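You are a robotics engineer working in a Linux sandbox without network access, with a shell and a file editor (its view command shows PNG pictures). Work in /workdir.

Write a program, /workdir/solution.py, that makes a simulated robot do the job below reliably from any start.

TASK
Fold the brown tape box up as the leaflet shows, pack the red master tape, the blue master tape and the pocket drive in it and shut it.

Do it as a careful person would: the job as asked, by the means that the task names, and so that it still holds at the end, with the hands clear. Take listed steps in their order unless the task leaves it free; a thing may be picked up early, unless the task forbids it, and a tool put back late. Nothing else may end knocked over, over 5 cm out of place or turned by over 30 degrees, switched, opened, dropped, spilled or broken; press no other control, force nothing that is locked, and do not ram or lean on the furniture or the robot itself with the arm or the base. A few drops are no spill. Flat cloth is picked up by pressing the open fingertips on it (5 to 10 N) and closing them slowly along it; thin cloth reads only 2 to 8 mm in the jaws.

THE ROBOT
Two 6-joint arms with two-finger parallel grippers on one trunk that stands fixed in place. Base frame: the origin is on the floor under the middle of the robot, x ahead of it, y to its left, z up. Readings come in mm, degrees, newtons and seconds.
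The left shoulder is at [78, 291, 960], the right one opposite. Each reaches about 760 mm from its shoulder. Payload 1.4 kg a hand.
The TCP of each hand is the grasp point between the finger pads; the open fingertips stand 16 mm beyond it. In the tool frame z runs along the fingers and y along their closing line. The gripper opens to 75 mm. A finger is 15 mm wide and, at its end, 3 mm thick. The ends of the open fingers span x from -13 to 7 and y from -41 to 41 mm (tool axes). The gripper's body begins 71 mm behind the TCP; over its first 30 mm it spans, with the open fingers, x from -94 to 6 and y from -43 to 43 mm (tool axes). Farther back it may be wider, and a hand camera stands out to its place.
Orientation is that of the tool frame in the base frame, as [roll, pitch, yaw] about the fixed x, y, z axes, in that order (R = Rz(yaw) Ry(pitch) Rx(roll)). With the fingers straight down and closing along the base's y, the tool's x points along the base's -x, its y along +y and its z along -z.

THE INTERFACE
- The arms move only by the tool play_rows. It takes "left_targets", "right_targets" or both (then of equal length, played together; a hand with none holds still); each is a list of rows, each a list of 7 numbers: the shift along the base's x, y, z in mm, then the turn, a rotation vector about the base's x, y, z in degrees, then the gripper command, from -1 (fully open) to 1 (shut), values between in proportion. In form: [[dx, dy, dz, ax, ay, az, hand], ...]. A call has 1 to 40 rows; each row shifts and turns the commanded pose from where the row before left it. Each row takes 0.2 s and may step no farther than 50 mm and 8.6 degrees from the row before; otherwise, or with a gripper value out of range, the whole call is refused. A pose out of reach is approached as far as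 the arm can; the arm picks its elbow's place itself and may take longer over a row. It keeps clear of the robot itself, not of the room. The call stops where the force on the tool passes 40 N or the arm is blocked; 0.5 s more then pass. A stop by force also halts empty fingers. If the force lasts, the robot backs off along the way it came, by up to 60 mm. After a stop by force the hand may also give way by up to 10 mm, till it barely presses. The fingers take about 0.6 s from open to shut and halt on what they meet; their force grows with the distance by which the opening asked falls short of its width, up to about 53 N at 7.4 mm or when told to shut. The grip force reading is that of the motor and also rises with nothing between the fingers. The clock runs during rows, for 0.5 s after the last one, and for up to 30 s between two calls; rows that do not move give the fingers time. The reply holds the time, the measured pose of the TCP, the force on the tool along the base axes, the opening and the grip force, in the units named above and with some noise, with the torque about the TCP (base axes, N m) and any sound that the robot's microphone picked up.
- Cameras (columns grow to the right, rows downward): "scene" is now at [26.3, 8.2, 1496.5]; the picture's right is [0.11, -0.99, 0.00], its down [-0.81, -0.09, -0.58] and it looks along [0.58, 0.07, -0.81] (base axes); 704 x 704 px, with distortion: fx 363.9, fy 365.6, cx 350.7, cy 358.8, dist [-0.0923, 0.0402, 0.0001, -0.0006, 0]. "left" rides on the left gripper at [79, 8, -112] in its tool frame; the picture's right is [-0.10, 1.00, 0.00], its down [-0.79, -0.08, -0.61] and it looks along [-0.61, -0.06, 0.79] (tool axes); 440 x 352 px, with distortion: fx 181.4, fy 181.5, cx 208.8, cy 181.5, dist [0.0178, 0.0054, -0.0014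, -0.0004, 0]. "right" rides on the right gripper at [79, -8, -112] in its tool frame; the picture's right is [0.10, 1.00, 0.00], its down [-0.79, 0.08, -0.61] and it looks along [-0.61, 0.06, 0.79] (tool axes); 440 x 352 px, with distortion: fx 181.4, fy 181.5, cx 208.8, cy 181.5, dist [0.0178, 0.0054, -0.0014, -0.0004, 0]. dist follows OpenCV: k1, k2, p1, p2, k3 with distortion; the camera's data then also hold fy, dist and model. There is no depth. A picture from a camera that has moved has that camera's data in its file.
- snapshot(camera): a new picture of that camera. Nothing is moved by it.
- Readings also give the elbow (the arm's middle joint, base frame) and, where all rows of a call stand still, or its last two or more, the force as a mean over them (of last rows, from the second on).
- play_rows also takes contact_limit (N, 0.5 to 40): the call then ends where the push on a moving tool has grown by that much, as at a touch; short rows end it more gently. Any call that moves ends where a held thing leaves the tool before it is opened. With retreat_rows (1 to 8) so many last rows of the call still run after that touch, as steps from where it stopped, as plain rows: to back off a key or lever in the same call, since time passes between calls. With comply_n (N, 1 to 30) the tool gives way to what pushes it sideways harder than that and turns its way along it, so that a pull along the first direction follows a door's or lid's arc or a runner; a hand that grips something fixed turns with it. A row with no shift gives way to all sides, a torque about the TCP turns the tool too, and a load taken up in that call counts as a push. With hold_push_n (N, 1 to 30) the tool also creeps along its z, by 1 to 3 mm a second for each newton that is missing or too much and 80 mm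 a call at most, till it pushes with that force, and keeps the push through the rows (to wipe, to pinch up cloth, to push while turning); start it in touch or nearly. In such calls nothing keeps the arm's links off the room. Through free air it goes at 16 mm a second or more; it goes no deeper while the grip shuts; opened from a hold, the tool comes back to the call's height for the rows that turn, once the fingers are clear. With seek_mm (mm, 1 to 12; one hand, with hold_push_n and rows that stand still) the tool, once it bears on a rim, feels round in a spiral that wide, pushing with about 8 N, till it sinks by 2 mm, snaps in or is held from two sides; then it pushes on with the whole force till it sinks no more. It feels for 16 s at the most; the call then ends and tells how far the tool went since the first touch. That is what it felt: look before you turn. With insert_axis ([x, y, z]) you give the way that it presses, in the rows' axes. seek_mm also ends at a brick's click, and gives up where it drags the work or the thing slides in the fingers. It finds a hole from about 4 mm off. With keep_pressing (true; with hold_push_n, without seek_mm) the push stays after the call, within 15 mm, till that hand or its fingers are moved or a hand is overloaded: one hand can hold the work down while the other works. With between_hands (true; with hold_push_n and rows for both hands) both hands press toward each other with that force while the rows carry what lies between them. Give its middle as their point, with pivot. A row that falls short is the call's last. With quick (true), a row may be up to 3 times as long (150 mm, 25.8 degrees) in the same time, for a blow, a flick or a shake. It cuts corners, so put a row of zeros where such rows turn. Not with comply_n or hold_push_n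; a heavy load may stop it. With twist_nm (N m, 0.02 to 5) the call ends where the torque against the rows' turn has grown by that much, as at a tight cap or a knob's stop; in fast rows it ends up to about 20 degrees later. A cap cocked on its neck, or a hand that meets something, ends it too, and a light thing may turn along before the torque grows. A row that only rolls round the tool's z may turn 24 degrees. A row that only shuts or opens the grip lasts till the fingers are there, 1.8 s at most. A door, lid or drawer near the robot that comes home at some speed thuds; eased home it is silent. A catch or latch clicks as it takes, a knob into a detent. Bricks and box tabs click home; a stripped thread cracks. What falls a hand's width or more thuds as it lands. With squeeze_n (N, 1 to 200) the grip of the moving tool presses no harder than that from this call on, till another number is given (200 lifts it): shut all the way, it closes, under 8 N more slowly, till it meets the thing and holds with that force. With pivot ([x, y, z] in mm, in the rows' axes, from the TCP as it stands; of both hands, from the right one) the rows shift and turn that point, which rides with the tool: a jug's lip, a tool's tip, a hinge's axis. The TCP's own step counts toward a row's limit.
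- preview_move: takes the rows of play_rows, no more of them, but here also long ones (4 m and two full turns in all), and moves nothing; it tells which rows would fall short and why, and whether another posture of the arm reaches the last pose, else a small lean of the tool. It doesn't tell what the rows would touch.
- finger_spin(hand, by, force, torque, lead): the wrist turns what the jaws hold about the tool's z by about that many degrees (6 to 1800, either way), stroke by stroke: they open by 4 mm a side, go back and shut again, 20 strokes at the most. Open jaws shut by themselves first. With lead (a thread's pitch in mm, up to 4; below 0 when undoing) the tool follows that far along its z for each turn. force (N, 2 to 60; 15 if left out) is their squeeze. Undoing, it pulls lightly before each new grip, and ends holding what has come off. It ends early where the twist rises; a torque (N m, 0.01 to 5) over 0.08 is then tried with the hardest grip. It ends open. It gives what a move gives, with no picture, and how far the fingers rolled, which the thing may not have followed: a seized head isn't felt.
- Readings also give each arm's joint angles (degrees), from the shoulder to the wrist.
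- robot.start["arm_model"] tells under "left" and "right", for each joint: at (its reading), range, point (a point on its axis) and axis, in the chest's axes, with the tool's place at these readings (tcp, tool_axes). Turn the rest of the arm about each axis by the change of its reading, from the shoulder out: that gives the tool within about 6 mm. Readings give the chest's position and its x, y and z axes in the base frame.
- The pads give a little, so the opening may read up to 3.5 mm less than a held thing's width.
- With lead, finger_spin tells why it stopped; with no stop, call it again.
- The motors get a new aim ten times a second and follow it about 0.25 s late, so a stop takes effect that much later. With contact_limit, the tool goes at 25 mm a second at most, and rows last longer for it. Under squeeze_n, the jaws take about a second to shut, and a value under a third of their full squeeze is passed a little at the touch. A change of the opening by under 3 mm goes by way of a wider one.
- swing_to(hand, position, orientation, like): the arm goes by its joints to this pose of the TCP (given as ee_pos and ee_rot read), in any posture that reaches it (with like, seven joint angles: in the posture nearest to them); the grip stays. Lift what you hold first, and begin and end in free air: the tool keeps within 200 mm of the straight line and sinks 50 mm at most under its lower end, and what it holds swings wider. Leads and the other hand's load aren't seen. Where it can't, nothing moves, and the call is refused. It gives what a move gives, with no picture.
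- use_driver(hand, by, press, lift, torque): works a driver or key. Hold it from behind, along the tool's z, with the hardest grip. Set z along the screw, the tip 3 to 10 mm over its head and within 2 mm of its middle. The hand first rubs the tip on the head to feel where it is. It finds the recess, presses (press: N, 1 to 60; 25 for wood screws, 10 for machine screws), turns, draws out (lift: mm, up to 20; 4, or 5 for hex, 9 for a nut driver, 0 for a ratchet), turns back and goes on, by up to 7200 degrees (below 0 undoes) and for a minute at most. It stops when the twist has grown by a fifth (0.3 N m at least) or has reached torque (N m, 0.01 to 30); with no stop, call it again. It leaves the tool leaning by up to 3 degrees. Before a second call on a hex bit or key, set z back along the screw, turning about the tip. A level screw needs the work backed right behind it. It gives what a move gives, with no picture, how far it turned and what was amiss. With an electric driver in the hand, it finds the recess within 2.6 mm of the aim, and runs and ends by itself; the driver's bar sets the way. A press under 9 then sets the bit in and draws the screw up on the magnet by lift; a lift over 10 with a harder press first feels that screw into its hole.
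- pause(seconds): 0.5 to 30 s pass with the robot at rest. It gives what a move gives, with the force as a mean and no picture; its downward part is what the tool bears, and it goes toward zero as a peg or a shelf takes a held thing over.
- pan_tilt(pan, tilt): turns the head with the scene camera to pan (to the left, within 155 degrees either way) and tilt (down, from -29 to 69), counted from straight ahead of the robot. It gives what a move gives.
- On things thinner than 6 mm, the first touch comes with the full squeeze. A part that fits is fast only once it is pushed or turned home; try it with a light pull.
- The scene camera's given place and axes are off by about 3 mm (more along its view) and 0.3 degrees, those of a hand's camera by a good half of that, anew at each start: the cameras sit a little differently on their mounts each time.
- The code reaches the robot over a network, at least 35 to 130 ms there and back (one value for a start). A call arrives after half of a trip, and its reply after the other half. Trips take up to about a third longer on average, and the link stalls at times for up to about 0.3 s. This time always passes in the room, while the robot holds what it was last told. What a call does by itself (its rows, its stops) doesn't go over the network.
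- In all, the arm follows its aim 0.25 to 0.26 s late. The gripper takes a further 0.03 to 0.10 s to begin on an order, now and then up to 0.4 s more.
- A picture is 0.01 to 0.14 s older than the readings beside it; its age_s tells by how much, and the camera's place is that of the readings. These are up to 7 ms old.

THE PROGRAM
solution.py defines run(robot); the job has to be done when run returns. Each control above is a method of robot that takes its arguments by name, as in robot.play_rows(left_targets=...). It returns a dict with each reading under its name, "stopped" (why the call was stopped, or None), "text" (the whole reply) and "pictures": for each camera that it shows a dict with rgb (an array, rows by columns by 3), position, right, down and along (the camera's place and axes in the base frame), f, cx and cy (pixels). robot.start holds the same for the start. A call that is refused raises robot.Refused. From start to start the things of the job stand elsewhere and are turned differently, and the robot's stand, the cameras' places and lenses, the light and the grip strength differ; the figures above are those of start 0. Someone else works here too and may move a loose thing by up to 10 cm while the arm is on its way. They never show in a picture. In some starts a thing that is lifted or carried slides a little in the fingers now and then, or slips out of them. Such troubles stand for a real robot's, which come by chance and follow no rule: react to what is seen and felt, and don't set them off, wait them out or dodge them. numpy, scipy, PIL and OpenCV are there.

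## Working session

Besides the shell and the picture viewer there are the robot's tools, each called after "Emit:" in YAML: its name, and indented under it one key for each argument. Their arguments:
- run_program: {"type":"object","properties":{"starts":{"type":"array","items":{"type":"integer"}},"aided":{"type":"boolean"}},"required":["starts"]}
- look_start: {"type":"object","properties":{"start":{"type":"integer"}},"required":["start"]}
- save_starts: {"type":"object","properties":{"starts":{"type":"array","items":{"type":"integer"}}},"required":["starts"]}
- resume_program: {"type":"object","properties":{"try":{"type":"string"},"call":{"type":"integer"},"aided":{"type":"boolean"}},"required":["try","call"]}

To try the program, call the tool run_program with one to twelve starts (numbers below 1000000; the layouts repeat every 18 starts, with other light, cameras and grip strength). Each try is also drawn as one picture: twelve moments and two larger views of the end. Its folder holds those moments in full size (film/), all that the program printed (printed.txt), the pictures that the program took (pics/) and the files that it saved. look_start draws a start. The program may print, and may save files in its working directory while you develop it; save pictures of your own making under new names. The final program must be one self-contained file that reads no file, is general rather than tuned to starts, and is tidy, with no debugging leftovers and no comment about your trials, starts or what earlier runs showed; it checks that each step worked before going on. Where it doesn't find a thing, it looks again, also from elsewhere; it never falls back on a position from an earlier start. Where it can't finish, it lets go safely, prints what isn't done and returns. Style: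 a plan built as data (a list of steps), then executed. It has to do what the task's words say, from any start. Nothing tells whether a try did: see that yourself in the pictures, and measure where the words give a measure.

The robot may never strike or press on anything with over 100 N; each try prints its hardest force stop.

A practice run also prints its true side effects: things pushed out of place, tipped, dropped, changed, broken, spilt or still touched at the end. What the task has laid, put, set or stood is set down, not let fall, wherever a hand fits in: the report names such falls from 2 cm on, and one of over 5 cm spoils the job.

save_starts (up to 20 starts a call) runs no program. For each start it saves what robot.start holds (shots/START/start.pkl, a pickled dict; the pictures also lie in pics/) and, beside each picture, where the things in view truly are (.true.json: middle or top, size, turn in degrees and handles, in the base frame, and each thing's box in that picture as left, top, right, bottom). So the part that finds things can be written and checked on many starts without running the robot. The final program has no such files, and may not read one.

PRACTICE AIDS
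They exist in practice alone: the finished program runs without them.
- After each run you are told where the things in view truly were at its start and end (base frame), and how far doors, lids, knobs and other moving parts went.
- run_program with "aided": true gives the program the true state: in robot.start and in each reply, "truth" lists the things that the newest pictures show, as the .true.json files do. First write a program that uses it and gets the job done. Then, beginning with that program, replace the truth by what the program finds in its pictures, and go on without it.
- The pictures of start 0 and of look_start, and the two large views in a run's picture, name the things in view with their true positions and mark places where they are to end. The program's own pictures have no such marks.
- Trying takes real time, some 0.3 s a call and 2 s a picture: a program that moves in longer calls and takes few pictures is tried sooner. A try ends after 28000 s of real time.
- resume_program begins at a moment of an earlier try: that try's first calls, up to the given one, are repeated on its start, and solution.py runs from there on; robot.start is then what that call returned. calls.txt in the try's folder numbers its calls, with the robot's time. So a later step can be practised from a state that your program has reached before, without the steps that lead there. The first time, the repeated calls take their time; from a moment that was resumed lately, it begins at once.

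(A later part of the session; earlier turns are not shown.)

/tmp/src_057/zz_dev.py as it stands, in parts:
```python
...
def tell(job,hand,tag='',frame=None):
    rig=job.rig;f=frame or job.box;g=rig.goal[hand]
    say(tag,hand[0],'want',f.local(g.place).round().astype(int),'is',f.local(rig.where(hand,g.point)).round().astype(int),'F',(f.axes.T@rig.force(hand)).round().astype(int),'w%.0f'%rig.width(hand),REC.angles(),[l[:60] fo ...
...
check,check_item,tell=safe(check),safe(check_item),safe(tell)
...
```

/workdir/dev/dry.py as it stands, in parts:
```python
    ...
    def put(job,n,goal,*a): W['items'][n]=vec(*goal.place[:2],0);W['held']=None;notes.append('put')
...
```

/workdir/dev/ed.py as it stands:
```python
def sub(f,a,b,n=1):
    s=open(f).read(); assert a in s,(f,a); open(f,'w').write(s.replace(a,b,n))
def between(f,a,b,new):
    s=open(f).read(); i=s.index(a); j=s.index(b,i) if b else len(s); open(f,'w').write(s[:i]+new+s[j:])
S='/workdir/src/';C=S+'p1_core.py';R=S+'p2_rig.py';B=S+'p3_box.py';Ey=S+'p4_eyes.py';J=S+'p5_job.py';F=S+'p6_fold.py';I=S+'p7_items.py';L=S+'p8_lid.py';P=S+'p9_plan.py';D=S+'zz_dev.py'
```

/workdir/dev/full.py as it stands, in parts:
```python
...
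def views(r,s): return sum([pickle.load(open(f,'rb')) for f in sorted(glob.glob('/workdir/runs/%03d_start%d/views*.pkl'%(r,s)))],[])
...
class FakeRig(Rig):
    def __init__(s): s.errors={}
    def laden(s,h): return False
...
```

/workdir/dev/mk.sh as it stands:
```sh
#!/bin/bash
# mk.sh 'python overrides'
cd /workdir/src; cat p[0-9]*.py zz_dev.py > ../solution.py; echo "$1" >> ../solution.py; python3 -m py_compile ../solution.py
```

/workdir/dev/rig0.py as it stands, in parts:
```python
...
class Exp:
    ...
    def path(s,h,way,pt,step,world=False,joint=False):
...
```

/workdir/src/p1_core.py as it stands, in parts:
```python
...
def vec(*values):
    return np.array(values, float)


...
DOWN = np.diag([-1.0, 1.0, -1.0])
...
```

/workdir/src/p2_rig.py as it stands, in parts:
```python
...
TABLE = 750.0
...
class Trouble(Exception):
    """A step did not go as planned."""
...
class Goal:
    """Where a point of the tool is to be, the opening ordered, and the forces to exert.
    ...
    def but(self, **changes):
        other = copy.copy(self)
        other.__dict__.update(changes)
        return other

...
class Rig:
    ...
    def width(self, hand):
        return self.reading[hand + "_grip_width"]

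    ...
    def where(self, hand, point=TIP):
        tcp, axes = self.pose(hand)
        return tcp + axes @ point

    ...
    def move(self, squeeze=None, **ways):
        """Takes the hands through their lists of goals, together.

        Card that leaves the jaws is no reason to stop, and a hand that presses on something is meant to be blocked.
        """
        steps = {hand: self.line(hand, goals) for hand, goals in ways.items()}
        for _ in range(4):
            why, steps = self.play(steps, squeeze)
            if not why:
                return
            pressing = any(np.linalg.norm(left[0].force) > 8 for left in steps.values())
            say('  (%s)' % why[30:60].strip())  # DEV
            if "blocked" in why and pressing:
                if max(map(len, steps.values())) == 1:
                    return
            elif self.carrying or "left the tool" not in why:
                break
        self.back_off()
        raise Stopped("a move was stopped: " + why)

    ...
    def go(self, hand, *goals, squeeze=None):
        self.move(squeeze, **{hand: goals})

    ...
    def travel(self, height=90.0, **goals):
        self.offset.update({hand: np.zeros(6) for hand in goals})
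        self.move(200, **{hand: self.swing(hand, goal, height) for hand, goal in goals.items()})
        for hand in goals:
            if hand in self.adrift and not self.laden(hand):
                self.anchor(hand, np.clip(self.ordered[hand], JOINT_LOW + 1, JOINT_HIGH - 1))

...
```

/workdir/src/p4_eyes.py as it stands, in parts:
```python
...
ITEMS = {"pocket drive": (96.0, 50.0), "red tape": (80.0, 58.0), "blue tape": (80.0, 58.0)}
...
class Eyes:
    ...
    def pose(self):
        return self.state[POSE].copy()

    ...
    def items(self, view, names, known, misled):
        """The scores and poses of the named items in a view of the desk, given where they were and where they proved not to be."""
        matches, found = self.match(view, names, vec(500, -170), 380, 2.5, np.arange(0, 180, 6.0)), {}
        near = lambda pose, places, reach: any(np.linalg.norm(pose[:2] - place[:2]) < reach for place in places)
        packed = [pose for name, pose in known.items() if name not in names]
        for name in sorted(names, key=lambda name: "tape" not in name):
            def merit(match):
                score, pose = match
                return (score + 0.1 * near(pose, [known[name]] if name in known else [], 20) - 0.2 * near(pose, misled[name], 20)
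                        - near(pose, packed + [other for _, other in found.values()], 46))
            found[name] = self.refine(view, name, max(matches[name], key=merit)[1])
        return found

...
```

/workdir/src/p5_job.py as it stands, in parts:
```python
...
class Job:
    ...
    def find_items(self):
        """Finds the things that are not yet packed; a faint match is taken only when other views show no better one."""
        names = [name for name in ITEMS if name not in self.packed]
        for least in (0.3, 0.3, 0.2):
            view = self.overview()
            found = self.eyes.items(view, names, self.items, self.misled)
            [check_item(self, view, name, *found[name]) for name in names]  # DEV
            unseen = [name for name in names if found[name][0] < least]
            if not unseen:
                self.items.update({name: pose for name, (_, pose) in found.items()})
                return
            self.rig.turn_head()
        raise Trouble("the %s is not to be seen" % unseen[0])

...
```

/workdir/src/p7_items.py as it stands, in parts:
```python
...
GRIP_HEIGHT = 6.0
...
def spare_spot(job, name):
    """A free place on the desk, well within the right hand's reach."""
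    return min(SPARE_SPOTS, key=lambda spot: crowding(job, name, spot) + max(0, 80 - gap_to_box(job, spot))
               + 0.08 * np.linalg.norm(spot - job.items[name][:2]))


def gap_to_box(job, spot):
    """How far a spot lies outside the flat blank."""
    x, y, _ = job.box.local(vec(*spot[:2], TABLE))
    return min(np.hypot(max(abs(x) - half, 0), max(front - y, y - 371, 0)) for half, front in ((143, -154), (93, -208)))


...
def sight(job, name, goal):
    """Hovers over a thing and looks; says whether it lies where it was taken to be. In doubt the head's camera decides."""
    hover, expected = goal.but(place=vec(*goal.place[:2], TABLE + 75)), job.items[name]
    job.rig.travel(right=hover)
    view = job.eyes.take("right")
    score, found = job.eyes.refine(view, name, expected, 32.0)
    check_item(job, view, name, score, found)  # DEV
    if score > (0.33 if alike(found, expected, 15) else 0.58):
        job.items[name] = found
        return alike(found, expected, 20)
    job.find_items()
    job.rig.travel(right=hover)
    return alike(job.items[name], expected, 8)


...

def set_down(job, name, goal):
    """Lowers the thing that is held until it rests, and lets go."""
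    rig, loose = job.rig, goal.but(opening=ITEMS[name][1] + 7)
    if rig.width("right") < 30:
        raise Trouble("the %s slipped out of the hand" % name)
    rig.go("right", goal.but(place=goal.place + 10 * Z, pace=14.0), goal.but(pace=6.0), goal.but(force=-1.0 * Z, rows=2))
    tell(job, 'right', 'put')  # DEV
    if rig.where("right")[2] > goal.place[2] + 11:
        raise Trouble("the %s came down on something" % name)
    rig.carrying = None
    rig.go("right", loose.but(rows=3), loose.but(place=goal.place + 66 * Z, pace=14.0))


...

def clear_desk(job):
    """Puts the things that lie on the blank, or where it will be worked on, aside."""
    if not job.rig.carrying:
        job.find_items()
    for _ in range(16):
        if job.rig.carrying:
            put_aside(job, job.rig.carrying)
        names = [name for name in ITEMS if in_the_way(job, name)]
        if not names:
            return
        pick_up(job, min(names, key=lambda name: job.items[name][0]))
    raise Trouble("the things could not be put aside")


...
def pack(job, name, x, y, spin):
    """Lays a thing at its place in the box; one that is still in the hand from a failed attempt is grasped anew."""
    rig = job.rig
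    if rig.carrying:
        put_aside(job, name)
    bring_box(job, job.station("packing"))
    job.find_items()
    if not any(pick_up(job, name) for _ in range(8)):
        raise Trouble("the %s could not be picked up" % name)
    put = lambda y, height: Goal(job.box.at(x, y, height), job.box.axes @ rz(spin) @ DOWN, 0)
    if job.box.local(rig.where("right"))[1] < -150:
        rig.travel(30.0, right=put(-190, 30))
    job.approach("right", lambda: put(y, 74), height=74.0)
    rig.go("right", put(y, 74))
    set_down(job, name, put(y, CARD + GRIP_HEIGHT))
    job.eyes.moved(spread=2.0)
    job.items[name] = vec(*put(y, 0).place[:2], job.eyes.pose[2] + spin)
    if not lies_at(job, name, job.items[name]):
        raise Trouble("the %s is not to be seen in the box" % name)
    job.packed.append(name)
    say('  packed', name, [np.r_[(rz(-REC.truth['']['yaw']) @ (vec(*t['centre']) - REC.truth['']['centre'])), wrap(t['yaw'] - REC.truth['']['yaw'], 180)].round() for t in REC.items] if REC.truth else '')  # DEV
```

```bash
cd /workdir; for s in 107 17 35 0 18 90; do echo "-- $s"; grep -v "=====\|desk" runs/058_start$s/log.txt | cut -c1-150 | sed 's/  */ /g'; done; grep -h -i "moved\|someone\|slip" runs/058_start107/*.txt | head
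```

```text
-- 107
#22 item r blue tape 0.65 [ 592. -216. 121.] [-0.3 6.2 1. ]
#23 drag blue tape [ 592. -216. 121.] [-25. 25.]
#24 slid r want [ 575 -199 16] is [ 567 -190 16] F [ 3 -2 15] w0 
#29 dragged blue tape [ 564. -187. 121.] [([564.0, -193.0, 758.0], 120.0, 0)]
#32 item r blue tape 0.66 [ 565. -187. 124.] [1. 6.4 4. ]
#35 grasp r want [ 50 -268 6] is [ 49 -267 6] F [-1 0 1] w58 
#38 put r want [ -70 -483 6] is [ -68 -482 27] F [ 2 0 12] w57 
#38 TROUBLE the blue tape came down on something 
#46 put r want [ -70 -483 6] is [ -67 -483 28] F [-2 1 12] w57 
#46 TROUBLE the blue tape came down on something 
#49 END 
#49 wall 75 sim 95.5
-- 17
#22 item r blue tape 0.70 [ 592. -224. 120.] [ 0.3 -2.4 0. ]
#23 drag blue tape [ 592. -224. 120.] [-25. 25.]
#24 slid r want [ 575 -207 16] is [ 563 -197 13] F [ 3 -1 14] w0 
#29 dragged blue tape [ 560. -195. 117.] [([561.0, -190.0, 758.0], 120.0, 0)]
#32 item r blue tape 0.70 [ 562. -194. 120.] [ 1.2 -3.6 0. ]
#35 grasp r want [ 49 -265 6] is [ 48 -264 4] F [ 2 -1 1] w57 
#38 put r want [ -87 -473 6] is [ -89 -473 5] F [0 0 2] w57 
#45 item r pocket drive 0.60 [ 727. -136. 120.] [-3.7 -5.3 -6. ]
#45 hook half 28 back 40 lean 54
#46 drag pocket drive [ 727. -136. 120.] [-51. -2.]
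#47 (: the arm was blocked (hand on)
#50 TROUBLE a move was stopped: stopped in row 18 (right hand): the arm was blocked (hand on something outside); the commanded pose is now the measure
#61 item r pocket drive 0.61 [ 681. -142. 126.] [-1.4 -3.8 2. ]
#61 hook half 27 back 39 lean 39
#62 drag pocket drive [ 681. -142. 126.] [-46. -12.]
#63 (: the arm was blocked (hand on)
#66 TROUBLE a move was stopped: stopped in row 18 (right hand): the arm was blocked (hand on something outside); the commanded pose is now the measure
#68 END 
#68 wall 92 sim 141.5
-- 35
#22 item r pocket drive 0.66 [ 729. -130. 124.] [-2.1 1.3 -2. ]
#22 hook half 27 back 39 lean 54
#23 drag pocket drive [ 729. -130. 124.] [-46. -12.]
#24 (: the arm was blocked (hand on)
#27 TROUBLE a move was stopped: stopped in row 18 (right hand): the arm was blocked (hand on something outside); the commanded pose is now the measure
#35 item s pocket drive 0.46 [ 683. -143. 126.] [-3.1 3.2 1. ]
#38 item r pocket drive 0.62 [ 685. -147. 129.] [-1. -0.9 4. ]
#38 hook half 31 back 43 lean 42
#39 drag pocket drive [ 685. -147. 129.] [-57. -2.]
#40 (: the arm was blocked (hand on)
#43 TROUBLE a move was stopped: stopped in row 19 (right hand): the arm was blocked (hand on something outside); the commanded pose is now the measure
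#45 END 
#45 wall 62 sim 84.0
-- 0
#22 item r pocket drive 0.86 [517. -96. 21.] [-1.9 1.3 -1. ]
#23 drag pocket drive [517. -96. 21.] [-34. 9.]
#24 slid r want [494 -90 16] is [477 -88 14] F [ 5 -1 16] w0 
#29 dragged pocket drive [478. -93. 21.] [([475.0, -91.0, 758.0], 21.0, 0)]
#32 item r pocket drive 0.82 [474. -88. 21.] [-0.8 2.7 0. ]
#35 grasp r want [ 85 -269 6] is [ 83 -269 5] F [-1 0 0] w49 
#38 put r want [ 144 -504 6] is [ 143 -504 5] F [-1 1 1] w49 
#45 item r blue tape 0.49 [729. -83. 126.] [-6.4 -1.9 6. ]
#45 hook half 30 back 42 lean 60
#46 drag blue tape [729. -83. 126.] [-52. -17.]
#47 (: the arm was blocked (hand on)
#50 TROUBLE a move was stopped: stopped in row 19 (right hand): the arm was blocked (hand on something outside); the commanded pose is now the measure
#61 item r blue tape 0.52 [ 677. -100. 117.] [-2.4 1.6 -2. ]
#61 hook half 29 back 41 lean 39
#62 drag blue tape [ 677. -100. 117.] [-50. -16.]
#63 slid r want [ 666 -104 13] is [ 658 -107 5] F [2 0 8] w0 
#68 item s blue tape 0.44 [ 623. -119. 119.] [-0.2 3.3 1. ]
#68 dragged blue tape [ 623. -119. 119.] [([623.0, -122.0, 758.0], -62.0, 0)]
#71 item r blue tape 0.63 [ 623. -120. 118.] [0. 1.8 0. ]
#72 drag blue tape [ 623. -120. 118.] [-90. 0.]
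#73 slid r want [ 544 -120 16] is [ 533 -121 14] F [ 3 -1 12] w0 
#78 dragged blue tape [ 527. -129. 118.] [([528.0, -129.0, 758.0], -63.0, 0)]
#81 item r blue tape 0.58 [ 526. -126. 118.] [-1.6 2.5 1. ]
#84 grasp r want [ 146 -289 6] is [ 144 -290 4] F [-2 -1 0] w57 
#87 put r want [ 91 -604 6] is [ 89 -605 6] F [1 0 3] w57 
#91 END 
#91 wall 128 sim 187.5
-- 18
#22 item r pocket drive 0.89 [515. -95. 22.] [-4.5 1.9 0. ]
#23 drag pocket drive [515. -95. 22.] [-34. 9.]
#24 slid r want [491 -89 16] is [477 -87 16] F [ 5 0 15] w0 
#29 dragged pocket drive [475. -94. 22.] [([476.0, -91.0, 758.0], 21.0, 0)]
#32 item r pocket drive 0.84 [471. -89. 21.] [-4.8 2.5 0. ]
#35 grasp r want [ 85 -271 6] is [ 83 -270 4] F [1 3 2] w50 
#38 put r want [ 140 -486 6] is [ 138 -488 3] F [ 0 -1 1] w50 
#45 item r blue tape 0.54 [728. -78. 116.] [-6.8 4.2 -4. ]
#45 hook half 29 back 41 lean 60
#46 drag blue tape [728. -78. 116.] [-50. -17.]
#47 (: the arm was blocked (hand on)
#50 TROUBLE a move was stopped: stopped in row 18 (right hand): the arm was blocked (hand on something outside); the commanded pose is now the measure
#61 item r blue tape 0.54 [675. -99. 120.] [-6.1 4. 1. ]
#61 hook half 30 back 42 lean 39
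#62 drag blue tape [675. -99. 120.] [-51. -17.]
#63 slid r want [ 664 -103 13] is [ 658 -105 7] F [3 1 7] w0 
#68 dragged blue tape [ 626. -121. 117.] [([627.0, -123.0, 758.0], -61.0, 0)]
#71 item r blue tape 0.53 [ 622. -120. 111.] [-4.9 3.2 -8. ]
#72 drag blue tape [ 622. -120. 111.] [-87. 23.]
#73 slid r want [546 -99 16] is [538 -97 15] F [ 2 -1 12] w0 
#78 dragged blue tape [ 536. -102. 119.] [([538.0, -101.0, 758.0], -61.0, 0)]
#81 item r blue tape 0.60 [535. -97. 120.] [-3.4 3.5 1. ]
#84 grasp r want [ 148 -261 6] is [ 148 -258 11] F [-2 -1 0] w57 
#87 put r want [ 175 -600 6] is [ 176 -602 10] F [1 1 4] w57 
#91 item s blue tape 0.47 [ 464. -437. 173.] [ 2.3 -6.5 -6. ]
#91 END 
#91 wall 119 sim 188.6
-- 90
#22 item r pocket drive 0.89 [ 519. -100. 22.] [-0.4 -3.3 0. ]
#23 drag pocket drive [ 519. -100. 22.] [-35. 0.]
#24 slid r want [ 495 -100 16] is [ 472 -104 13] F [ 4 0 14] w0 
#29 dragged pocket drive [ 471. -112. 22.] [([468.0, -104.0, 758.0], 21.0, 0)]
#32 item r pocket drive 0.85 [ 464. -110. 20.] [-3.9 -5.6 -1. ]
#35 grasp r want [ 80 -288 6] is [ 79 -288 6] F [-1 -1 1] w49 
#38 put r want [ 140 -500 6] is [ 140 -502 5] F [ 0 -1 2] w49 
#45 item r blue tape 0.49 [727. -89. 126.] [-7.5 -6.6 6. ]
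#45 hook half 31 back 43 lean 60
#46 drag blue tape [727. -89. 126.] [-53. -17.]
#47 (: the arm was blocked (hand on)
#50 TROUBLE a move was stopped: stopped in row 19 (right hand): the arm was blocked (hand on something outside); the commanded pose is now the measure
#61 item r blue tape 0.56 [ 675. -108. 118.] [-3.7 -4.3 -1. ]
#61 hook half 30 back 42 lean 39
#62 drag blue tape [ 675. -108. 118.] [-51. -16.]
#63 slid r want [ 664 -112 13] is [ 655 -115 4] F [1 0 8] w0 
#68 item s blue tape 0.43 [ 616. -136. 107.] [ -5.7 -9. -11. ]
#68 dragged blue tape [ 616. -136. 107.] [([622.0, -127.0, 758.0], -62.0, 0)]
#71 item r blue tape 0.63 [ 622. -130. 120.] [-0.2 -3.5 2. ]
#72 drag blue tape [ 622. -130. 120.] [-87. 23.]
#73 slid r want [ 546 -110 16] is [ 531 -108 12] F [ 2 0 11] w0 
#78 dragged blue tape [ 528. -110. 117.] [([528.0, -104.0, 758.0], -62.0, 0)]
#81 item r blue tape 0.56 [ 522. -106. 118.] [-6.1 -2.3 0. ]
#84 grasp r want [ 134 -268 6] is [ 133 -268 5] F [1 1 2] w57 
#87 put r want [ 87 -600 6] is [ 87 -601 7] F [0 0 3] w57 
#91 END 
#91 wall 130 sim 191.4
```

View /workdir/runs/058_start107/film.png

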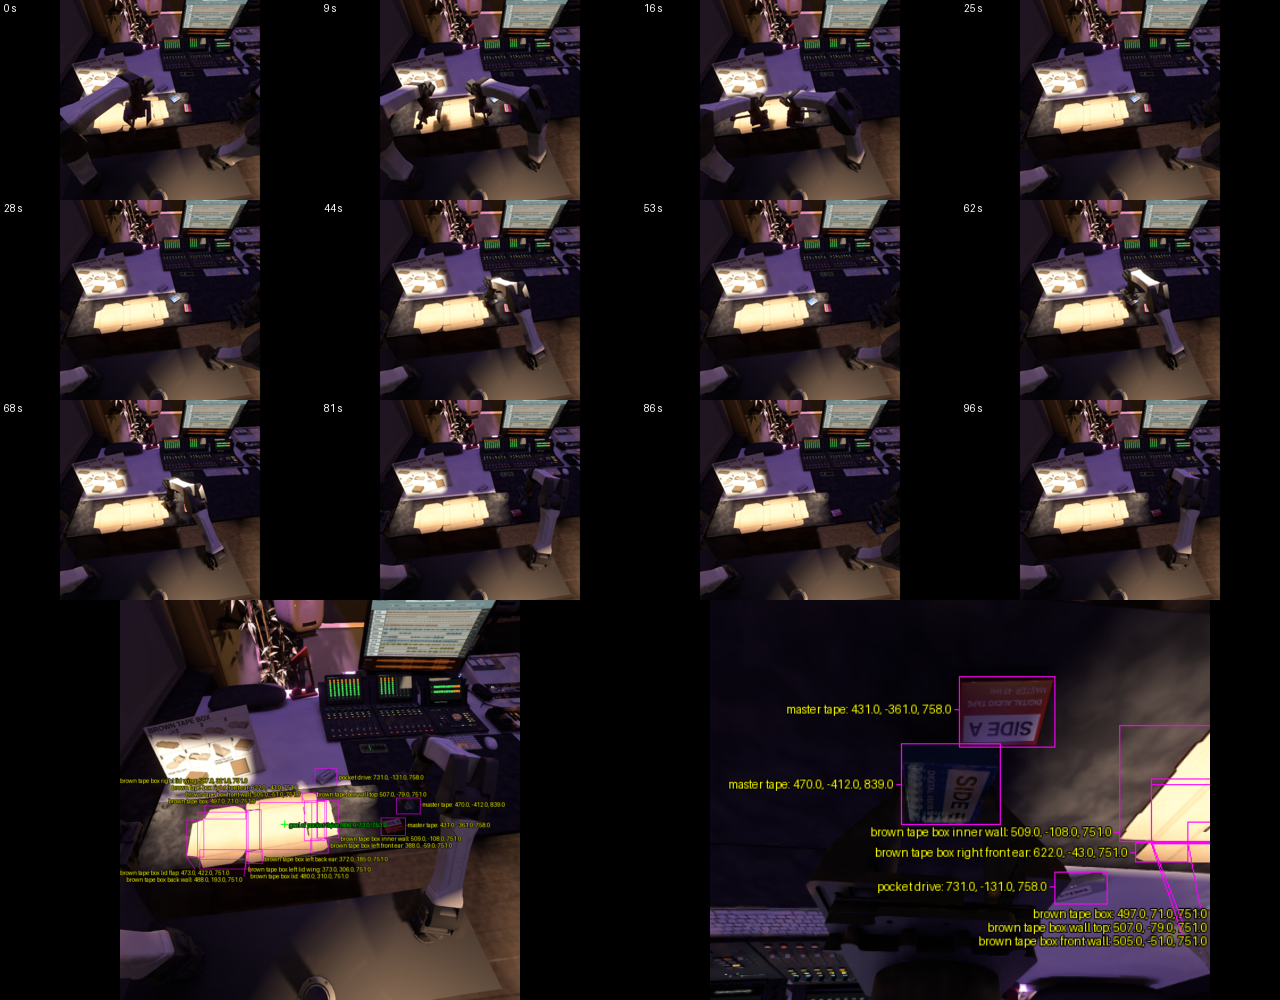

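```bash
cd /workdir; python3 dev/calls.py 58 107:33-48; python3 - <<'EOF'
import sys;sys.path.insert(0,'/workdir/dev')
from full import *
V=views(58,107);ims=[]
for d in V:
    if d['n']>28: print(d['n'],d['cam'],[(t['centre'],t['yaw'],t['tilt']) for t in d['items']])
L=pickle.load(open('/workdir/runs/058_start107/log.pkl','rb'))
for n in range(35,40): print(n,[l for l in L[n][2]['text'].split('\n') if not l.startswith(('left','right','time','chest','head'))],L[n][2]['right_grasp_force'],L[n][2]['right_torque'])
EOF
ls runs/058_start107 runs/058_start107/film; cat runs/058_start107/calls.txt | sed -n 34,40p | cut -c1-150
```

```text
107 #33 r 4/4  tip [  51 -266   28] q [  16   66   47   69   88 -107] ord-q [0 0 0 0 0 0] lag [-3  1 -6] F [0 1 1] w75
107 #34 r 4/4  tip [  49 -267    6] q [  16   67   49   66   88 -107] ord-q [0 1 0 0 0 0] lag [-2  0 -6] F [0 0 0] w75
107 #35 r 5/5  tip [  49 -267    6] q [  16   67   49   66   88 -107] ord-q [ 0  0  1 -1  0  0] lag [-2  0 -6] F [0 0 1] w58
107 #36 r 3/3  tip [  49 -266   27] q [  16   66   46   70   88 -107] ord-q [ 0 -1  0  0  0  0] lag [2 0 6] F [-5 -1  0] w58
107 #37 r 29/29  tip [ -69 -482   30] q [-15  53  71  58  88 -14] ord-q [0 0 0 0 0 0] lag [-1 -2  1] F [ 0 -1 -1] w57
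107 #38 r 5/5  tip [ -68 -482   27] q [-15  53  72  57  87 -14] ord-q [ 0  3  2 -3  0  0] lag [ -6  -1 -27] F [ 2  0 12] w57
107 #39 r 12/12  tip [ -67 -482   93] q [-15  48  64  69  87 -14] ord-q [0 0 0 0 0 0] lag [ 1 -1  4] F [-1  0 -1] w57
107 #42 l 10/10  tip [-280  384  240] q [-40 -12 110  80  89 -39] ord-q [0 0 0 0 0 0] lag [-1  1  0] F [1 0 1] w75
107 #42 r 10/10  tip [-342 -494  239] q [-39  -8 107  83  88 -38] ord-q [ 0  0  0  0  0 -1] lag [-3  1  1] F [1 0 0] w57
107 #45 r 10/10  tip [ -69 -482   31] q [-15  52  71  58  88 -14] ord-q [0 1 0 0 0 0] lag [-1  0 -2] F [-2  1 -2] w57
107 #46 r 5/5  tip [ -67 -483   28] q [-15  52  72  56  88 -14] ord-q [ 0  3  1 -3  0  0] lag [ -6   1 -28] F [-2  1 12] w57
107 #47 r 12/12  tip [ -67 -481   92] q [-15  48  65  68  88 -14] ord-q [ 0 -1  0  0  0  0] lag [ 1 -1  6] F [0 0 0] w57
29 scene [([485.0, -302.0, 758.0], -7.0, 0), ([564.0, -193.0, 758.0], 120.0, 0), ([731.0, -131.0, 758.0], 126.0, 0)]
29 scene [([485.0, -302.0, 758.0], -7.0, 0), ([564.0, -193.0, 758.0], 120.0, 0), ([731.0, -131.0, 758.0], 126.0, 0)]
29 scene [([485.0, -302.0, 758.0], -7.0, 0), ([564.0, -193.0, 758.0], 120.0, 0), ([731.0, -131.0, 758.0], 126.0, 0)]
29 scene [([485.0, -302.0, 758.0], -7.0, 0), ([564.0, -193.0, 758.0], 120.0, 0), ([731.0, -131.0, 758.0], 126.0, 0)]
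32 right [([485.0, -302.0, 758.0], -7.0, 0), ([564.0, -193.0, 758.0], 120.0, 0), ([731.0, -131.0, 758.0], 126.0, 0)]
44 scene [([431.0, -361.0, 758.0], -84.0, 0), ([199.0, -444.0, 984.0], 1.0, 21), ([731.0, -131.0, 758.0], 126.0, 0)]
35 [] 50.2 [0.03, -0.02, 0.04]
36 [] 49.6 [0.04, 0.01, 0.0]
37 [] 49.2 [-0.01, -0.05, 0.01]
38 [] 50.2 [0.23, -0.25, 0.02]
39 [] 49.8 [-0.01, -0.02, -0.02]
runs/058_start107:
calls.txt
film
film.png
log.pkl
log.txt
pics
printed.txt
solution.py
views00.pkl

runs/058_start107/film:
00_0s.png
01_9s.png
02_16s.png
03_25s.png
04_28s.png
05_44s.png
06_53s.png
07_62s.png
08_68s.png
09_81s.png
10_86s.png
11_96s.png
34 66.0 s play_rows
35 67.8 s play_rows
36 69.2 s play_rows
37 75.6 s play_rows
38 77.2 s play_rows
39 80.2 s play_rows
40 81.1 s swing_to
```

```bash
cd /workdir; cat > /tmp/e.py <<'EOF'
import sys;sys.path.insert(0,'/workdir/dev')
from ed import *
sub(R,"np.linalg.norm(left[0].force) > 8 for","np.linalg.norm(left[0].force) > 6.5 for")
between(I,"def set_down(","def clear_desk(",'''def carry(job, name, goal):
    """Carries the thing that is held low over the desk, in case it slips, but well clear of the box and the other things."""
    way = np.linspace(job.rig.where("right")[:2], goal.place[:2], 12)
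    crosses = any(np.linalg.norm(way - pose[:2], axis=1).min() < 105 for other, pose in job.items.items() if other != name)
    job.rig.travel(74.0 if gap_to_box(job, way[0]) == 0 else 48.0 if crosses else 30.0, right=goal)


def set_down(job, name, goal):
    """Lowers the thing that is held until it rests, and lets go; if it hangs askew, a light grip lets it settle."""
    rig, loose = job.rig, goal.but(opening=ITEMS[name][1] + 7)
    short = lambda: rig.where("right")[2] - goal.place[2]
    if rig.width("right") < 30:
        raise Trouble("the %s slipped out of the hand" % name)
    rig.go("right", goal.but(place=goal.place + 10 * Z, pace=14.0), goal.but(pace=6.0), goal.but(force=-1.0 * Z, rows=2))
    tell(job, 'right', 'put')  # DEV
    if 7 < short() < 32:
        rig.go("right", goal.but(force=-2.0 * Z, rows=8), squeeze=3)
        tell(job, 'right', 'settled')  # DEV
    if short() > 15:
        raise Trouble("the %s came down on something" % name)
    rig.carrying = None
    rig.go("right", loose.but(rows=3), loose.but(place=goal.place + 66 * Z, pace=14.0), squeeze=200)


def put_aside(job, name):
    goal = Goal(vec(*spare_spot(job, name), TABLE + GRIP_HEIGHT), DOWN, 0)
    carry(job, name, goal.but(place=goal.place + 24 * Z))
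    set_down(job, name, goal)
    job.items[name] = vec(*goal.place[:2], 0)
    job.find_items()


''')
sub(I,'''    if not job.rig.carrying:
        job.find_items()
    for _ in range(16):''','''    job.find_items()
    for _ in range(16):''')
sub(I,"        rig.travel(30.0, right=put(-190, 30))","        carry(job, name, put(-190, 30))")
sub(I,'''    if rig.carrying:
        put_aside(job, name)
    bring_box''','''    if rig.carrying:
        job.find_items()
        put_aside(job, name)
    bring_box''')
sub(J,'''"""Finds the things that are not yet packed; a faint''','''"""Finds the things that lie on the desk; a faint''')
sub(J,"if name not in self.packed]","if name not in self.packed and name != self.rig.carrying]")
sub(Ey,"packed = [pose for name, pose in known.items() if name not in names]","packed = [pose for name, pose in known.items() if name not in names and name != self.rig.carrying]")
sub('/workdir/dev/full.py',"s.errors={}","s.errors={};s.carrying=None")
EOF
python3 /tmp/e.py; dev/mk.sh 'OVERRIDE=0;GO_ON=False'; python3 dev/dry.py 0 17 & python3 dev/dry.py 2 14 | cat; wait
```

```text
2  101 put drag put dragbox fS:53 nS:47 fW:53 nW:43 fl:53 put put put {'lock_front:r': [4, 0]}
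14  983 put dragbox fS:53 nS:43 fW:53 nW:43 fl:53 put put put {'lock_front:r': [4, 0]}
0  108 drag put drag drag drag put dragbox fS:53 nS:45 fW:53 nW:43 fl:53 put put put {'lock_front:r': [3, 0]}
17  102 drag drag put dragbox fS:53 nS:29 fW:53 nW:31 fl:53 put put put {'lock_front:r': [5, 0], 'set_down:r': [4, 0]}
```

Emit:
run_program:
  starts: [106,121,118,111,115,122,123,125,108,109,114,116]
  aided: true

```text
start 106: the program ran to its end; ended at 803 s after 371 calls; force stops 2, the hardest at 42 N; side effects: tape box on the floor; picture: runs/059_start106/film.png
truly, at the start (base frame, mm): brown tape box middle [425.0, 139.0, 751.0], turned 21.0 degrees; master tape middle [351.0, -312.0, 758.0], turned -113.0 degrees; brown tape box inside top [424.0, 140.0, 753.0], turned 21.0 degrees; master tape middle [351.0, -173.0, 758.0], turned 123.0 degrees; pocket drive middle [569.0, -156.0, 758.0], turned -60.0 degrees; brown tape box left side middle [316.0, 96.0, 751.0], turned to 0.0 degrees (shut 90.0, open 0.0); brown tape box left front ear middle [361.0, -18.0, 751.0], turned to -0.0 degrees (shut 90.0, open 0.0); brown tape box left back ear middle [272.0, 209.0, 751.0], turned to 0.0 degrees (shut 90.0, open 0.0); brown tape box front wall middle [470.0, 25.0, 751.0], turned to -0.0 degrees (shut 90.0, open 0.0); brown tape box wall top middle [480.0, -2.0, 751.0], turned to -0.0 degrees (shut 90.0, open 0.0); brown tape box back wall middle [381.0, 252.0, 751.0], turned to -0.0 degrees (shut 90.0, open 0.0); brown tape box inner wall middle [491.0, -29.0, 751.0], turned to 0.0 degrees (shut 90.0, open 0.0); brown tape box right side middle [534.0, 181.0, 751.0], turned to 0.0 degrees (shut 90.0, open 0.0); brown tape box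 right front ear middle [579.0, 67.0, 751.0], turned to -0.0 degrees (shut 90.0, open 0.0); brown tape box left lid wing middle [237.0, 326.0, 751.0], turned to 0.0 degrees (shut 90.0, open 0.0); brown tape box right back ear middle [490.0, 295.0, 751.0], turned to 0.0 degrees (shut 90.0, open 0.0)
truly, at the end (base frame, mm): brown tape box middle [301.0, -107.0, 28.0], turned -5.0 degrees; master tape middle [351.0, -312.0, 758.0], turned -113.0 degrees; brown tape box inside top [301.0, -105.0, 29.0], turned -5.0 degrees; master tape middle [351.0, -173.0, 758.0], turned 123.0 degrees; pocket drive middle [457.0, -229.0, 758.0], turned 2.0 degrees
truly, parts that move: brown tape box left side turns from 90 (shut) to 0 (open) degrees: 0 at the start, 0 to 146.1 on the way, 84.2 at the end; brown tape box left front ear turns from 90 (shut) to 0 (open) degrees: -0 at the start, -21.9 to 152.3 on the way, 87 at the end; brown tape box left back ear turns from 90 (shut) to 0 (open) degrees: 0 at the start, -22.2 to 164.5 on the way, 93.6 at the end; brown tape box front wall turns from 90 (shut) to 0 (open) degrees: -0 at the start, -2.6 to 91.1 on the way, 48.6 at the end; brown tape box wall top turns from 90 (shut) to 0 (open) degrees: -0 at the start, -0.2 to 98.2 on the way, 22.8 at the end; brown tape box back wall turns from 90 (shut) to 0 (open) degrees: -0 at the start, -1.4 to 12.1 on the way, 3.8 at the end; brown tape box inner wall turns from 90 (shut) to 0 (open) degrees: 0 at the start, -0.1 to 85.9 on the way, 83 at the end; brown tape box right side turns from 90 (shut) to 0 (open) degrees: 0 at the start, 0 to 146 on the way, 85.3 at the end
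trouble: a move was stopped: stopped in row 7 (right hand): the force on the tool passed its limit at 40 N (the readings are from after the stop); the commanded pose is now the measured one
trouble: row 14 steps farther than a row can; nothing moved
trouble: row 14 steps farther than a row can; nothing moved
trouble: a move was stopped: stopped in row 2 (right hand): the held thing left the tool; the commanded pose is now the measured one
trouble: a move was stopped: stopped in row 10 (left hand): the force on the tool passed its limit at 42 N (the readings are from after the stop); the commanded pose is now the measured one
trouble: the box is not to be seen by the scene camera
trouble: the box is not to be seen by the scene camera
trouble: the box is not to be seen by the scene camera
trouble: the box is not to be seen by the scene camera
Not done: roll and lock the front wall; fold up the far wing; fold up the near wing; fold up the flap; pack the red tape; pack the blue tape; pack the pocket drive; shut the lid (the box is not to be seen by the scene camera).

start 121: the program ran to its end; ended at 1215 s after 620 calls; force stops 1, the hardest at 40 N; side effects: none; picture: runs/059_start121/film.png
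truly, at the start (base frame, mm): brown tape box middle [535.0, 28.0, 752.0], turned 28.0 degrees; master tape middle [396.0, -310.0, 758.0], turned 153.0 degrees; brown tape box inside top [534.0, 29.0, 753.0], turned 28.0 degrees; master tape middle [507.0, -436.0, 758.0], turned 161.0 degrees; pocket drive middle [591.0, -269.0, 758.0], turned -122.0 degrees; brown tape box left back ear middle [374.0, 79.0, 752.0], turned to -0.0 degrees (shut 90.0, open 0.0); brown tape box left side middle [432.0, -28.0, 752.0], turned to -0.0 degrees (shut 90.0, open 0.0); brown tape box left lid wing middle [326.0, 191.0, 751.0], turned to 0.0 degrees (shut 90.0, open 0.0); brown tape box left front ear middle [490.0, -136.0, 752.0], turned to 0.0 degrees (shut 90.0, open 0.0); brown tape box back wall middle [477.0, 135.0, 752.0], turned to -0.1 degrees (shut 90.0, open 0.0); brown tape box lid middle [422.0, 238.0, 751.0], turned to 0.1 degrees (shut 90.0, open 0.0); brown tape box front wall middle [593.0, -80.0, 752.0], turned to 0.0 degrees (shut 90.0, open 0.0); brown tape box wall top middle [607.0, -105.0, 752.0], turned to 0.0 degrees (shut 90.0, open 0.0); brown tape box lid flap middle [368.0, 337.0, 751.0], turned to -0.0 degrees (shut 90.0, open 0.0); brown tape box inner wall middle [620.0, -130.0, 752.0], turned to 0.0 degrees (shut 90.0, open 0.0); brown tape box right back ear middle [580.0, 191.0, 752.0], turned to -0.0 degrees (shut 90.0, open 0.0)
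truly, at the end (base frame, mm): brown tape box middle [399.0, -68.0, 751.0], turned -1.0 degrees; master tape middle [432.0, -101.0, 761.0], turned -92.0 degrees; brown tape box inside top [399.0, -66.0, 753.0], turned -1.0 degrees; master tape middle [357.0, -101.0, 761.0], turned -92.0 degrees; pocket drive middle [393.0, -19.0, 761.0], turned 179.0 degrees; brown tape box wall top middle [397.0, -162.0, 803.0], turned to 75.0 degrees (shut 90.0, open 0.0); brown tape box front wall middle [397.0, -165.0, 777.0], turned to 89.7 degrees (shut 90.0, open 0.0); brown tape box inner wall middle [397.0, -158.0, 779.0], turned to 104.0 degrees (shut 90.0, open 0.0); brown tape box lid flap middle [397.0, -153.0, 775.0], turned to 85.5 degrees (shut 90.0, open 0.0)
truly, parts that move: brown tape box left back ear turns from 90 (shut) to 0 (open) degrees: -0 at the start, -13.9 to 165.1 on the way, 93.2 at the end; brown tape box left side turns from 90 (shut) to 0 (open) degrees: -0 at the start, -0 to 141.3 on the way, 89.6 at the end; brown tape box left lid wing turns from 90 (shut) to 0 (open) degrees: 0 at the start, 0 to 155.4 on the way, 89.4 at the end; brown tape box left front ear turns from 90 (shut) to 0 (open) degrees: 0 at the start, -14 to 151.2 on the way, 89.6 at the end; brown tape box back wall turns from 90 (shut) to 0 (open) degrees: -0.1 at the start, -1.3 to 90.5 on the way, 87.8 at the end; brown tape box lid turns from 90 (shut) to 0 (open) degrees: 0.1 at the start, -1.2 to 94.4 on the way, 94.3 at the end; brown tape box front wall turns from 90 (shut) to 0 (open) degrees: 0 at the start, -2 to 90.6 on the way, 89.7 at the end; brown tape box wall top turns from 90 (shut) to 0 (open) degrees: 0 at the start, -0.2 to 80.9 on the way, 75 at the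 end
The box is folded, packed and shut.

start 118: the program ran to its end; ended at 1557 s after 878 calls; force stops 15, the hardest at 40 N; side effects: none; picture: runs/059_start118/film.png
truly, at the start (base frame, mm): brown tape box middle [530.0, 78.0, 751.0], turned 27.0 degrees; master tape middle [407.0, -374.0, 758.0], turned -90.0 degrees; brown tape box inside top [529.0, 80.0, 753.0], turned 27.0 degrees; master tape middle [476.0, -271.0, 758.0], turned -92.0 degrees; pocket drive middle [603.0, -180.0, 758.0], turned 155.0 degrees; brown tape box left back ear middle [370.0, 132.0, 751.0], turned to 0.0 degrees (shut 90.0, open 0.0); brown tape box left side middle [426.0, 24.0, 751.0], turned to 0.0 degrees (shut 90.0, open 0.0); brown tape box left lid wing middle [322.0, 244.0, 751.0], turned to 0.0 degrees (shut 90.0, open 0.0); brown tape box left front ear middle [482.0, -84.0, 751.0], turned to -0.0 degrees (shut 90.0, open 0.0); brown tape box back wall middle [473.0, 187.0, 751.0], turned to -0.0 degrees (shut 90.0, open 0.0); brown tape box lid middle [419.0, 291.0, 751.0], turned to 0.0 degrees (shut 90.0, open 0.0); brown tape box wall top middle [599.0, -56.0, 751.0], turned to -0.0 degrees (shut 90.0, open 0.0); brown tape box inner wall middle [612.0, -81.0, 751.0], turned to -0.0 degrees (shut 90.0, open 0.0); brown tape box front wall middle [586.0, -30.0, 751.0], turned to -0.0 degrees (shut 90.0, open 0.0); brown tape box lid flap middle [367.0, 390.0, 751.0], turned to 0.0 degrees (shut 90.0, open 0.0); brown tape box right back ear middle [577.0, 240.0, 751.0], turned to 0.0 degrees (shut 90.0, open 0.0)
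truly, at the end (base frame, mm): brown tape box middle [401.0, -70.0, 751.0], turned -1.0 degrees; master tape middle [437.0, -104.0, 761.0], turned 88.0 degrees; brown tape box inside top [401.0, -68.0, 753.0], turned -1.0 degrees; master tape middle [359.0, -101.0, 761.0], turned -91.0 degrees; pocket drive middle [396.0, -22.0, 761.0], turned 179.0 degrees; brown tape box wall top middle [399.0, -164.0, 803.0], turned to 80.4 degrees (shut 90.0, open 0.0); brown tape box front wall middle [399.0, -167.0, 777.0], turned to 89.5 degrees (shut 90.0, open 0.0); brown tape box inner wall middle [399.0, -160.0, 779.0], turned to 98.7 degrees (shut 90.0, open 0.0); brown tape box lid flap middle [399.0, -155.0, 775.0], turned to 85.4 degrees (shut 90.0, open 0.0)
truly, parts that move: brown tape box left back ear turns from 90 (shut) to 0 (open) degrees: 0 at the start, -32.9 to 164.9 on the way, 91.9 at the end; brown tape box left side turns from 90 (shut) to 0 (open) degrees: 0 at the start, 0 to 148.1 on the way, 91.1 at the end; brown tape box left lid wing turns from 90 (shut) to 0 (open) degrees: 0 at the start, 0 to 156.6 on the way, 90.2 at the end; brown tape box left front ear turns from 90 (shut) to 0 (open) degrees: -0 at the start, -33 to 151.8 on the way, 89.6 at the end; brown tape box back wall turns from 90 (shut) to 0 (open) degrees: -0 at the start, -1.7 to 90.5 on the way, 87.7 at the end; brown tape box lid turns from 90 (shut) to 0 (open) degrees: 0 at the start, -0.5 to 94.4 on the way, 94.4 at the end; brown tape box wall top turns from 90 (shut) to 0 (open) degrees: -0 at the start, -0.2 to 98.7 on the way, 80.4 at the end; brown tape box inner wall turns from 90 (shut) to 0 (open) degrees: -0 at the start, -0.1 to 109 on the way, 98.7 at the end
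The box is folded, packed and shut.

start 111: the program ran to its end; ended at 1141 s after 579 calls; force stops 1, the hardest at 40 N; side effects: none; picture: runs/059_start111/film.png
truly, at the start (base frame, mm): brown tape box middle [503.0, 188.0, 751.0], turned 8.0 degrees; master tape middle [390.0, -104.0, 758.0], turned 150.0 degrees; brown tape box inside top [503.0, 189.0, 753.0], turned 8.0 degrees; master tape middle [473.0, -275.0, 758.0], turned 6.0 degrees; pocket drive middle [512.0, -102.0, 758.0], turned -81.0 degrees; brown tape box left side middle [387.0, 172.0, 751.0], turned to 0.0 degrees (shut 90.0, open 0.0); brown tape box left front ear middle [403.0, 51.0, 751.0], turned to -0.0 degrees (shut 90.0, open 0.0); brown tape box left back ear middle [371.0, 293.0, 751.0], turned to 0.0 degrees (shut 90.0, open 0.0); brown tape box front wall middle [519.0, 66.0, 751.0], turned to -0.0 degrees (shut 90.0, open 0.0); brown tape box wall top middle [523.0, 38.0, 751.0], turned to -0.0 degrees (shut 90.0, open 0.0); brown tape box back wall middle [487.0, 309.0, 751.0], turned to -0.0 degrees (shut 90.0, open 0.0); brown tape box inner wall middle [527.0, 10.0, 751.0], turned to -0.0 degrees (shut 90.0, open 0.0); brown tape box left lid wing middle [365.0, 414.0, 751.0], turned to 0.0 degrees (shut 90.0, open 0.0); brown tape box right side middle [619.0, 203.0, 751.0], turned to 0.0 degrees (shut 90.0, open 0.0); brown tape box lid middle [472.0, 425.0, 751.0], turned to 0.0 degrees (shut 90.0, open 0.0); brown tape box right front ear middle [635.0, 81.0, 751.0], turned to -0.0 degrees (shut 90.0, open 0.0)
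truly, at the end (base frame, mm): brown tape box middle [396.0, -72.0, 751.0], turned -1.0 degrees; master tape middle [433.0, -103.0, 761.0], turned -90.0 degrees; brown tape box inside top [396.0, -70.0, 753.0], turned -1.0 degrees; master tape middle [354.0, -105.0, 761.0], turned 89.0 degrees; pocket drive middle [388.0, -23.0, 761.0], turned -1.0 degrees; brown tape box wall top middle [395.0, -166.0, 804.0], turned to 72.2 degrees (shut 90.0, open 0.0); brown tape box front wall middle [395.0, -169.0, 777.0], turned to 89.8 degrees (shut 90.0, open 0.0); brown tape box inner wall middle [395.0, -162.0, 779.0], turned to 106.6 degrees (shut 90.0, open 0.0); brown tape box lid flap middle [395.0, -157.0, 776.0], turned to 85.7 degrees (shut 90.0, open 0.0); brown tape box right front ear middle [458.0, -166.0, 777.0], turned to 89.6 degrees (shut 90.0, open 0.0); brown tape box left side middle [305.0, -71.0, 777.0], turned to 90.2 degrees (shut 90.0, open 0.0)
truly, parts that move: brown tape box left side turns from 90 (shut) to 0 (open) degrees: 0 at the start, 0 to 149.1 on the way, 90.2 at the end; brown tape box left front ear turns from 90 (shut) to 0 (open) degrees: -0 at the start, -37.6 to 151.6 on the way, 89.6 at the end; brown tape box left back ear turns from 90 (shut) to 0 (open) degrees: 0 at the start, -37.5 to 164.7 on the way, 91.9 at the end; brown tape box front wall turns from 90 (shut) to 0 (open) degrees: -0 at the start, -3.9 to 90.6 on the way, 89.8 at the end; brown tape box wall top turns from 90 (shut) to 0 (open) degrees: -0 at the start, -0.2 to 79.4 on the way, 72.2 at the end; brown tape box back wall turns from 90 (shut) to 0 (open) degrees: -0 at the start, -1.4 to 90.5 on the way, 87.6 at the end; brown tape box inner wall turns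 from 90 (shut) to 0 (open) degrees: -0 at the start, -0 to 111.3 on the way, 106.6 at the end; brown tape box left lid wing turns from 90 (shut) to 0 (open) degrees: 0 at the start, 0 to 153.8 on the way, 89.3 at the end
The box is folded, packed and shut.

start 115: the program ran to its end; ended at 1100 s after 584 calls; force stops 1, the hardest at 40 N; side effects: none; picture: runs/059_start115/film.png
truly, at the start (base frame, mm): brown tape box middle [472.0, 62.0, 751.0], turned 14.0 degrees; master tape middle [368.0, -218.0, 758.0], turned 171.0 degrees; brown tape box inside top [472.0, 64.0, 753.0], turned 14.0 degrees; master tape middle [503.0, -296.0, 758.0], turned -176.0 degrees; pocket drive middle [621.0, -168.0, 758.0], turned -153.0 degrees; brown tape box left back ear middle [329.0, 151.0, 751.0], turned to 0.0 degrees (shut 90.0, open 0.0); brown tape box left side middle [358.0, 33.0, 751.0], turned to 0.0 degrees (shut 90.0, open 0.0); brown tape box back wall middle [442.0, 181.0, 751.0], turned to -0.0 degrees (shut 90.0, open 0.0); brown tape box left front ear middle [389.0, -85.0, 751.0], turned to -0.0 degrees (shut 90.0, open 0.0); brown tape box left lid wing middle [308.0, 271.0, 751.0], turned to 0.0 degrees (shut 90.0, open 0.0); brown tape box lid middle [413.0, 294.0, 751.0], turned to 0.0 degrees (shut 90.0, open 0.0); brown tape box inner wall middle [516.0, -112.0, 751.0], turned to -0.0 degrees (shut 90.0, open 0.0); brown tape box wall top middle [509.0, -84.0, 751.0], turned to -0.0 degrees (shut 90.0, open 0.0); brown tape box front wall middle [502.0, -56.0, 751.0], turned to -0.0 degrees (shut 90.0, open 0.0); brown tape box right back ear middle [555.0, 209.0, 751.0], turned to 0.0 degrees (shut 90.0, open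 0.0); brown tape box right side middle [586.0, 91.0, 751.0], turned to 0.0 degrees (shut 90.0, open 0.0)
truly, at the end (base frame, mm): brown tape box middle [400.0, -66.0, 751.0], turned 0.0 degrees; master tape middle [437.0, -98.0, 761.0], turned -90.0 degrees; brown tape box inside top [400.0, -64.0, 753.0], turned 0.0 degrees; master tape middle [361.0, -97.0, 761.0], turned -91.0 degrees; pocket drive middle [391.0, -18.0, 761.0], turned 179.0 degrees; brown tape box wall top middle [400.0, -159.0, 803.0], turned to 74.1 degrees (shut 90.0, open 0.0); brown tape box front wall middle [400.0, -163.0, 777.0], turned to 89.7 degrees (shut 90.0, open 0.0); brown tape box inner wall middle [400.0, -156.0, 779.0], turned to 104.8 degrees (shut 90.0, open 0.0); brown tape box lid flap middle [400.0, -151.0, 776.0], turned to 85.6 degrees (shut 90.0, open 0.0); brown tape box right front ear middle [462.0, -160.0, 777.0], turned to 89.6 degrees (shut 90.0, open 0.0); brown tape box left side middle [309.0, -65.0, 777.0], turned to 90.6 degrees (shut 90.0, open 0.0)
truly, parts that move: brown tape box left back ear turns from 90 (shut) to 0 (open) degrees: 0 at the start, -24.9 to 164.7 on the way, 92.6 at the end; brown tape box left side turns from 90 (shut) to 0 (open) degrees: 0 at the start, 0 to 145.4 on the way, 90.6 at the end; brown tape box back wall turns from 90 (shut) to 0 (open) degrees: -0 at the start, -1.6 to 90.5 on the way, 87.6 at the end; brown tape box left front ear turns from 90 (shut) to 0 (open) degrees: -0 at the start, -24.9 to 152.1 on the way, 89.6 at the end; brown tape box left lid wing turns from 90 (shut) to 0 (open) degrees: 0 at the start, 0 to 154.9 on the way, 89.3 at the end; brown tape box lid turns from 90 (shut) to 0 (open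) degrees: 0 at the start, -1.3 to 94.4 on the way, 94.2 at the end; brown tape box inner wall turns from 90 (shut) to 0 (open) degrees: -0 at the start, -0 to 112 on the way, 104.8 at the end; brown tape box wall top turns from 90 (shut) to 0 (open) degrees: -0 at the start, -0.3 to 80.7 on the way, 74.1 at the end
The box is folded, packed and shut.

start 122: the program ran to its end; ended at 1189 s after 626 calls; force stops 3, the hardest at 40 N; side effects: none; picture: runs/059_start122/film.png
truly, at the start (base frame, mm): brown tape box middle [331.0, 69.0, 751.0], turned 7.0 degrees; master tape middle [359.0, -167.0, 760.0], turned -66.0 degrees; brown tape box inside top [331.0, 70.0, 753.0], turned 7.0 degrees; master tape middle [283.0, -289.0, 758.0], turned 136.0 degrees; pocket drive middle [508.0, -250.0, 760.0], turned 91.0 degrees; brown tape box left side middle [215.0, 54.0, 751.0], turned to -0.0 degrees (shut 90.0, open 0.0); brown tape box front wall middle [347.0, -53.0, 751.0], turned to -0.0 degrees (shut 90.0, open 0.0); brown tape box left front ear middle [231.0, -68.0, 751.0], turned to -0.0 degrees (shut 90.0, open 0.0); brown tape box inner wall middle [354.0, -110.0, 751.0], turned to 0.0 degrees (shut 90.0, open 0.0); brown tape box back wall middle [316.0, 190.0, 751.0], turned to 0.0 degrees (shut 90.0, open 0.0); brown tape box left back ear middle [200.0, 175.0, 751.0], turned to 0.0 degrees (shut 90.0, open 0.0); brown tape box wall top middle [350.0, -81.0, 751.0], turned to -0.0 degrees (shut 90.0, open 0.0); brown tape box right side middle [448.0, 83.0, 751.0], turned to -0.0 degrees (shut 90.0, open 0.0); brown tape box right front ear middle [463.0, -38.0, 751.0], turned to -0.0 degrees (shut 90.0, open 0.0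); brown tape box right back ear middle [432.0, 204.0, 751.0], turned to 0.0 degrees (shut 90.0, open 0.0); brown tape box lid middle [302.0, 306.0, 751.0], turned to 0.0 degrees (shut 90.0, open 0.0)
truly, at the end (base frame, mm): brown tape box middle [396.0, -71.0, 751.0], turned -1.0 degrees; master tape middle [431.0, -104.0, 761.0], turned 85.0 degrees; brown tape box inside top [396.0, -69.0, 753.0], turned -1.0 degrees; master tape middle [355.0, -104.0, 761.0], turned -91.0 degrees; pocket drive middle [387.0, -20.0, 761.0], turned 179.0 degrees; brown tape box wall top middle [395.0, -164.0, 803.0], turned to 81.8 degrees (shut 90.0, open 0.0); brown tape box front wall middle [395.0, -168.0, 777.0], turned to 89.5 degrees (shut 90.0, open 0.0); brown tape box inner wall middle [395.0, -160.0, 778.0], turned to 97.3 degrees (shut 90.0, open 0.0); brown tape box lid flap middle [395.0, -156.0, 775.0], turned to 85.4 degrees (shut 90.0, open 0.0); brown tape box right front ear middle [458.0, -165.0, 777.0], turned to 89.6 degrees (shut 90.0, open 0.0); brown tape box left side middle [305.0, -70.0, 777.0], turned to 90.1 degrees (shut 90.0, open 0.0)
truly, parts that move: brown tape box left side turns from 90 (shut) to 0 (open) degrees: -0 at the start, -0 to 147.9 on the way, 90.1 at the end; brown tape box front wall turns from 90 (shut) to 0 (open) degrees: -0 at the start, -6.6 to 90.7 on the way, 89.5 at the end; brown tape box left front ear turns from 90 (shut) to 0 (open) degrees: -0 at the start, -32 to 151.5 on the way, 89.6 at the end; brown tape box inner wall turns from 90 (shut) to 0 (open) degrees: 0 at the start, 0 to 110.1 on the way, 97.3 at the end; brown tape box back wall turns from 90 (shut) to 0 (open) degrees: 0 at the start, -1.1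 to 90.5 on the way, 87.6 at the end; brown tape box left back ear turns from 90 (shut) to 0 (open) degrees: 0 at the start, -32 to 164.4 on the way, 91.6 at the end; brown tape box wall top turns from 90 (shut) to 0 (open) degrees: -0 at the start, -0.2 to 98.5 on the way, 81.8 at the end; brown tape box right side turns from 90 (shut) to 0 (open) degrees: -0 at the start, -0 to 148.9 on the way, 89.6 at the end
The box is folded, packed and shut.

start 123: the program ran to its end; ended at 1209 s after 640 calls; force stops 2, the hardest at 40 N; side effects: none; picture: runs/059_start123/film.png
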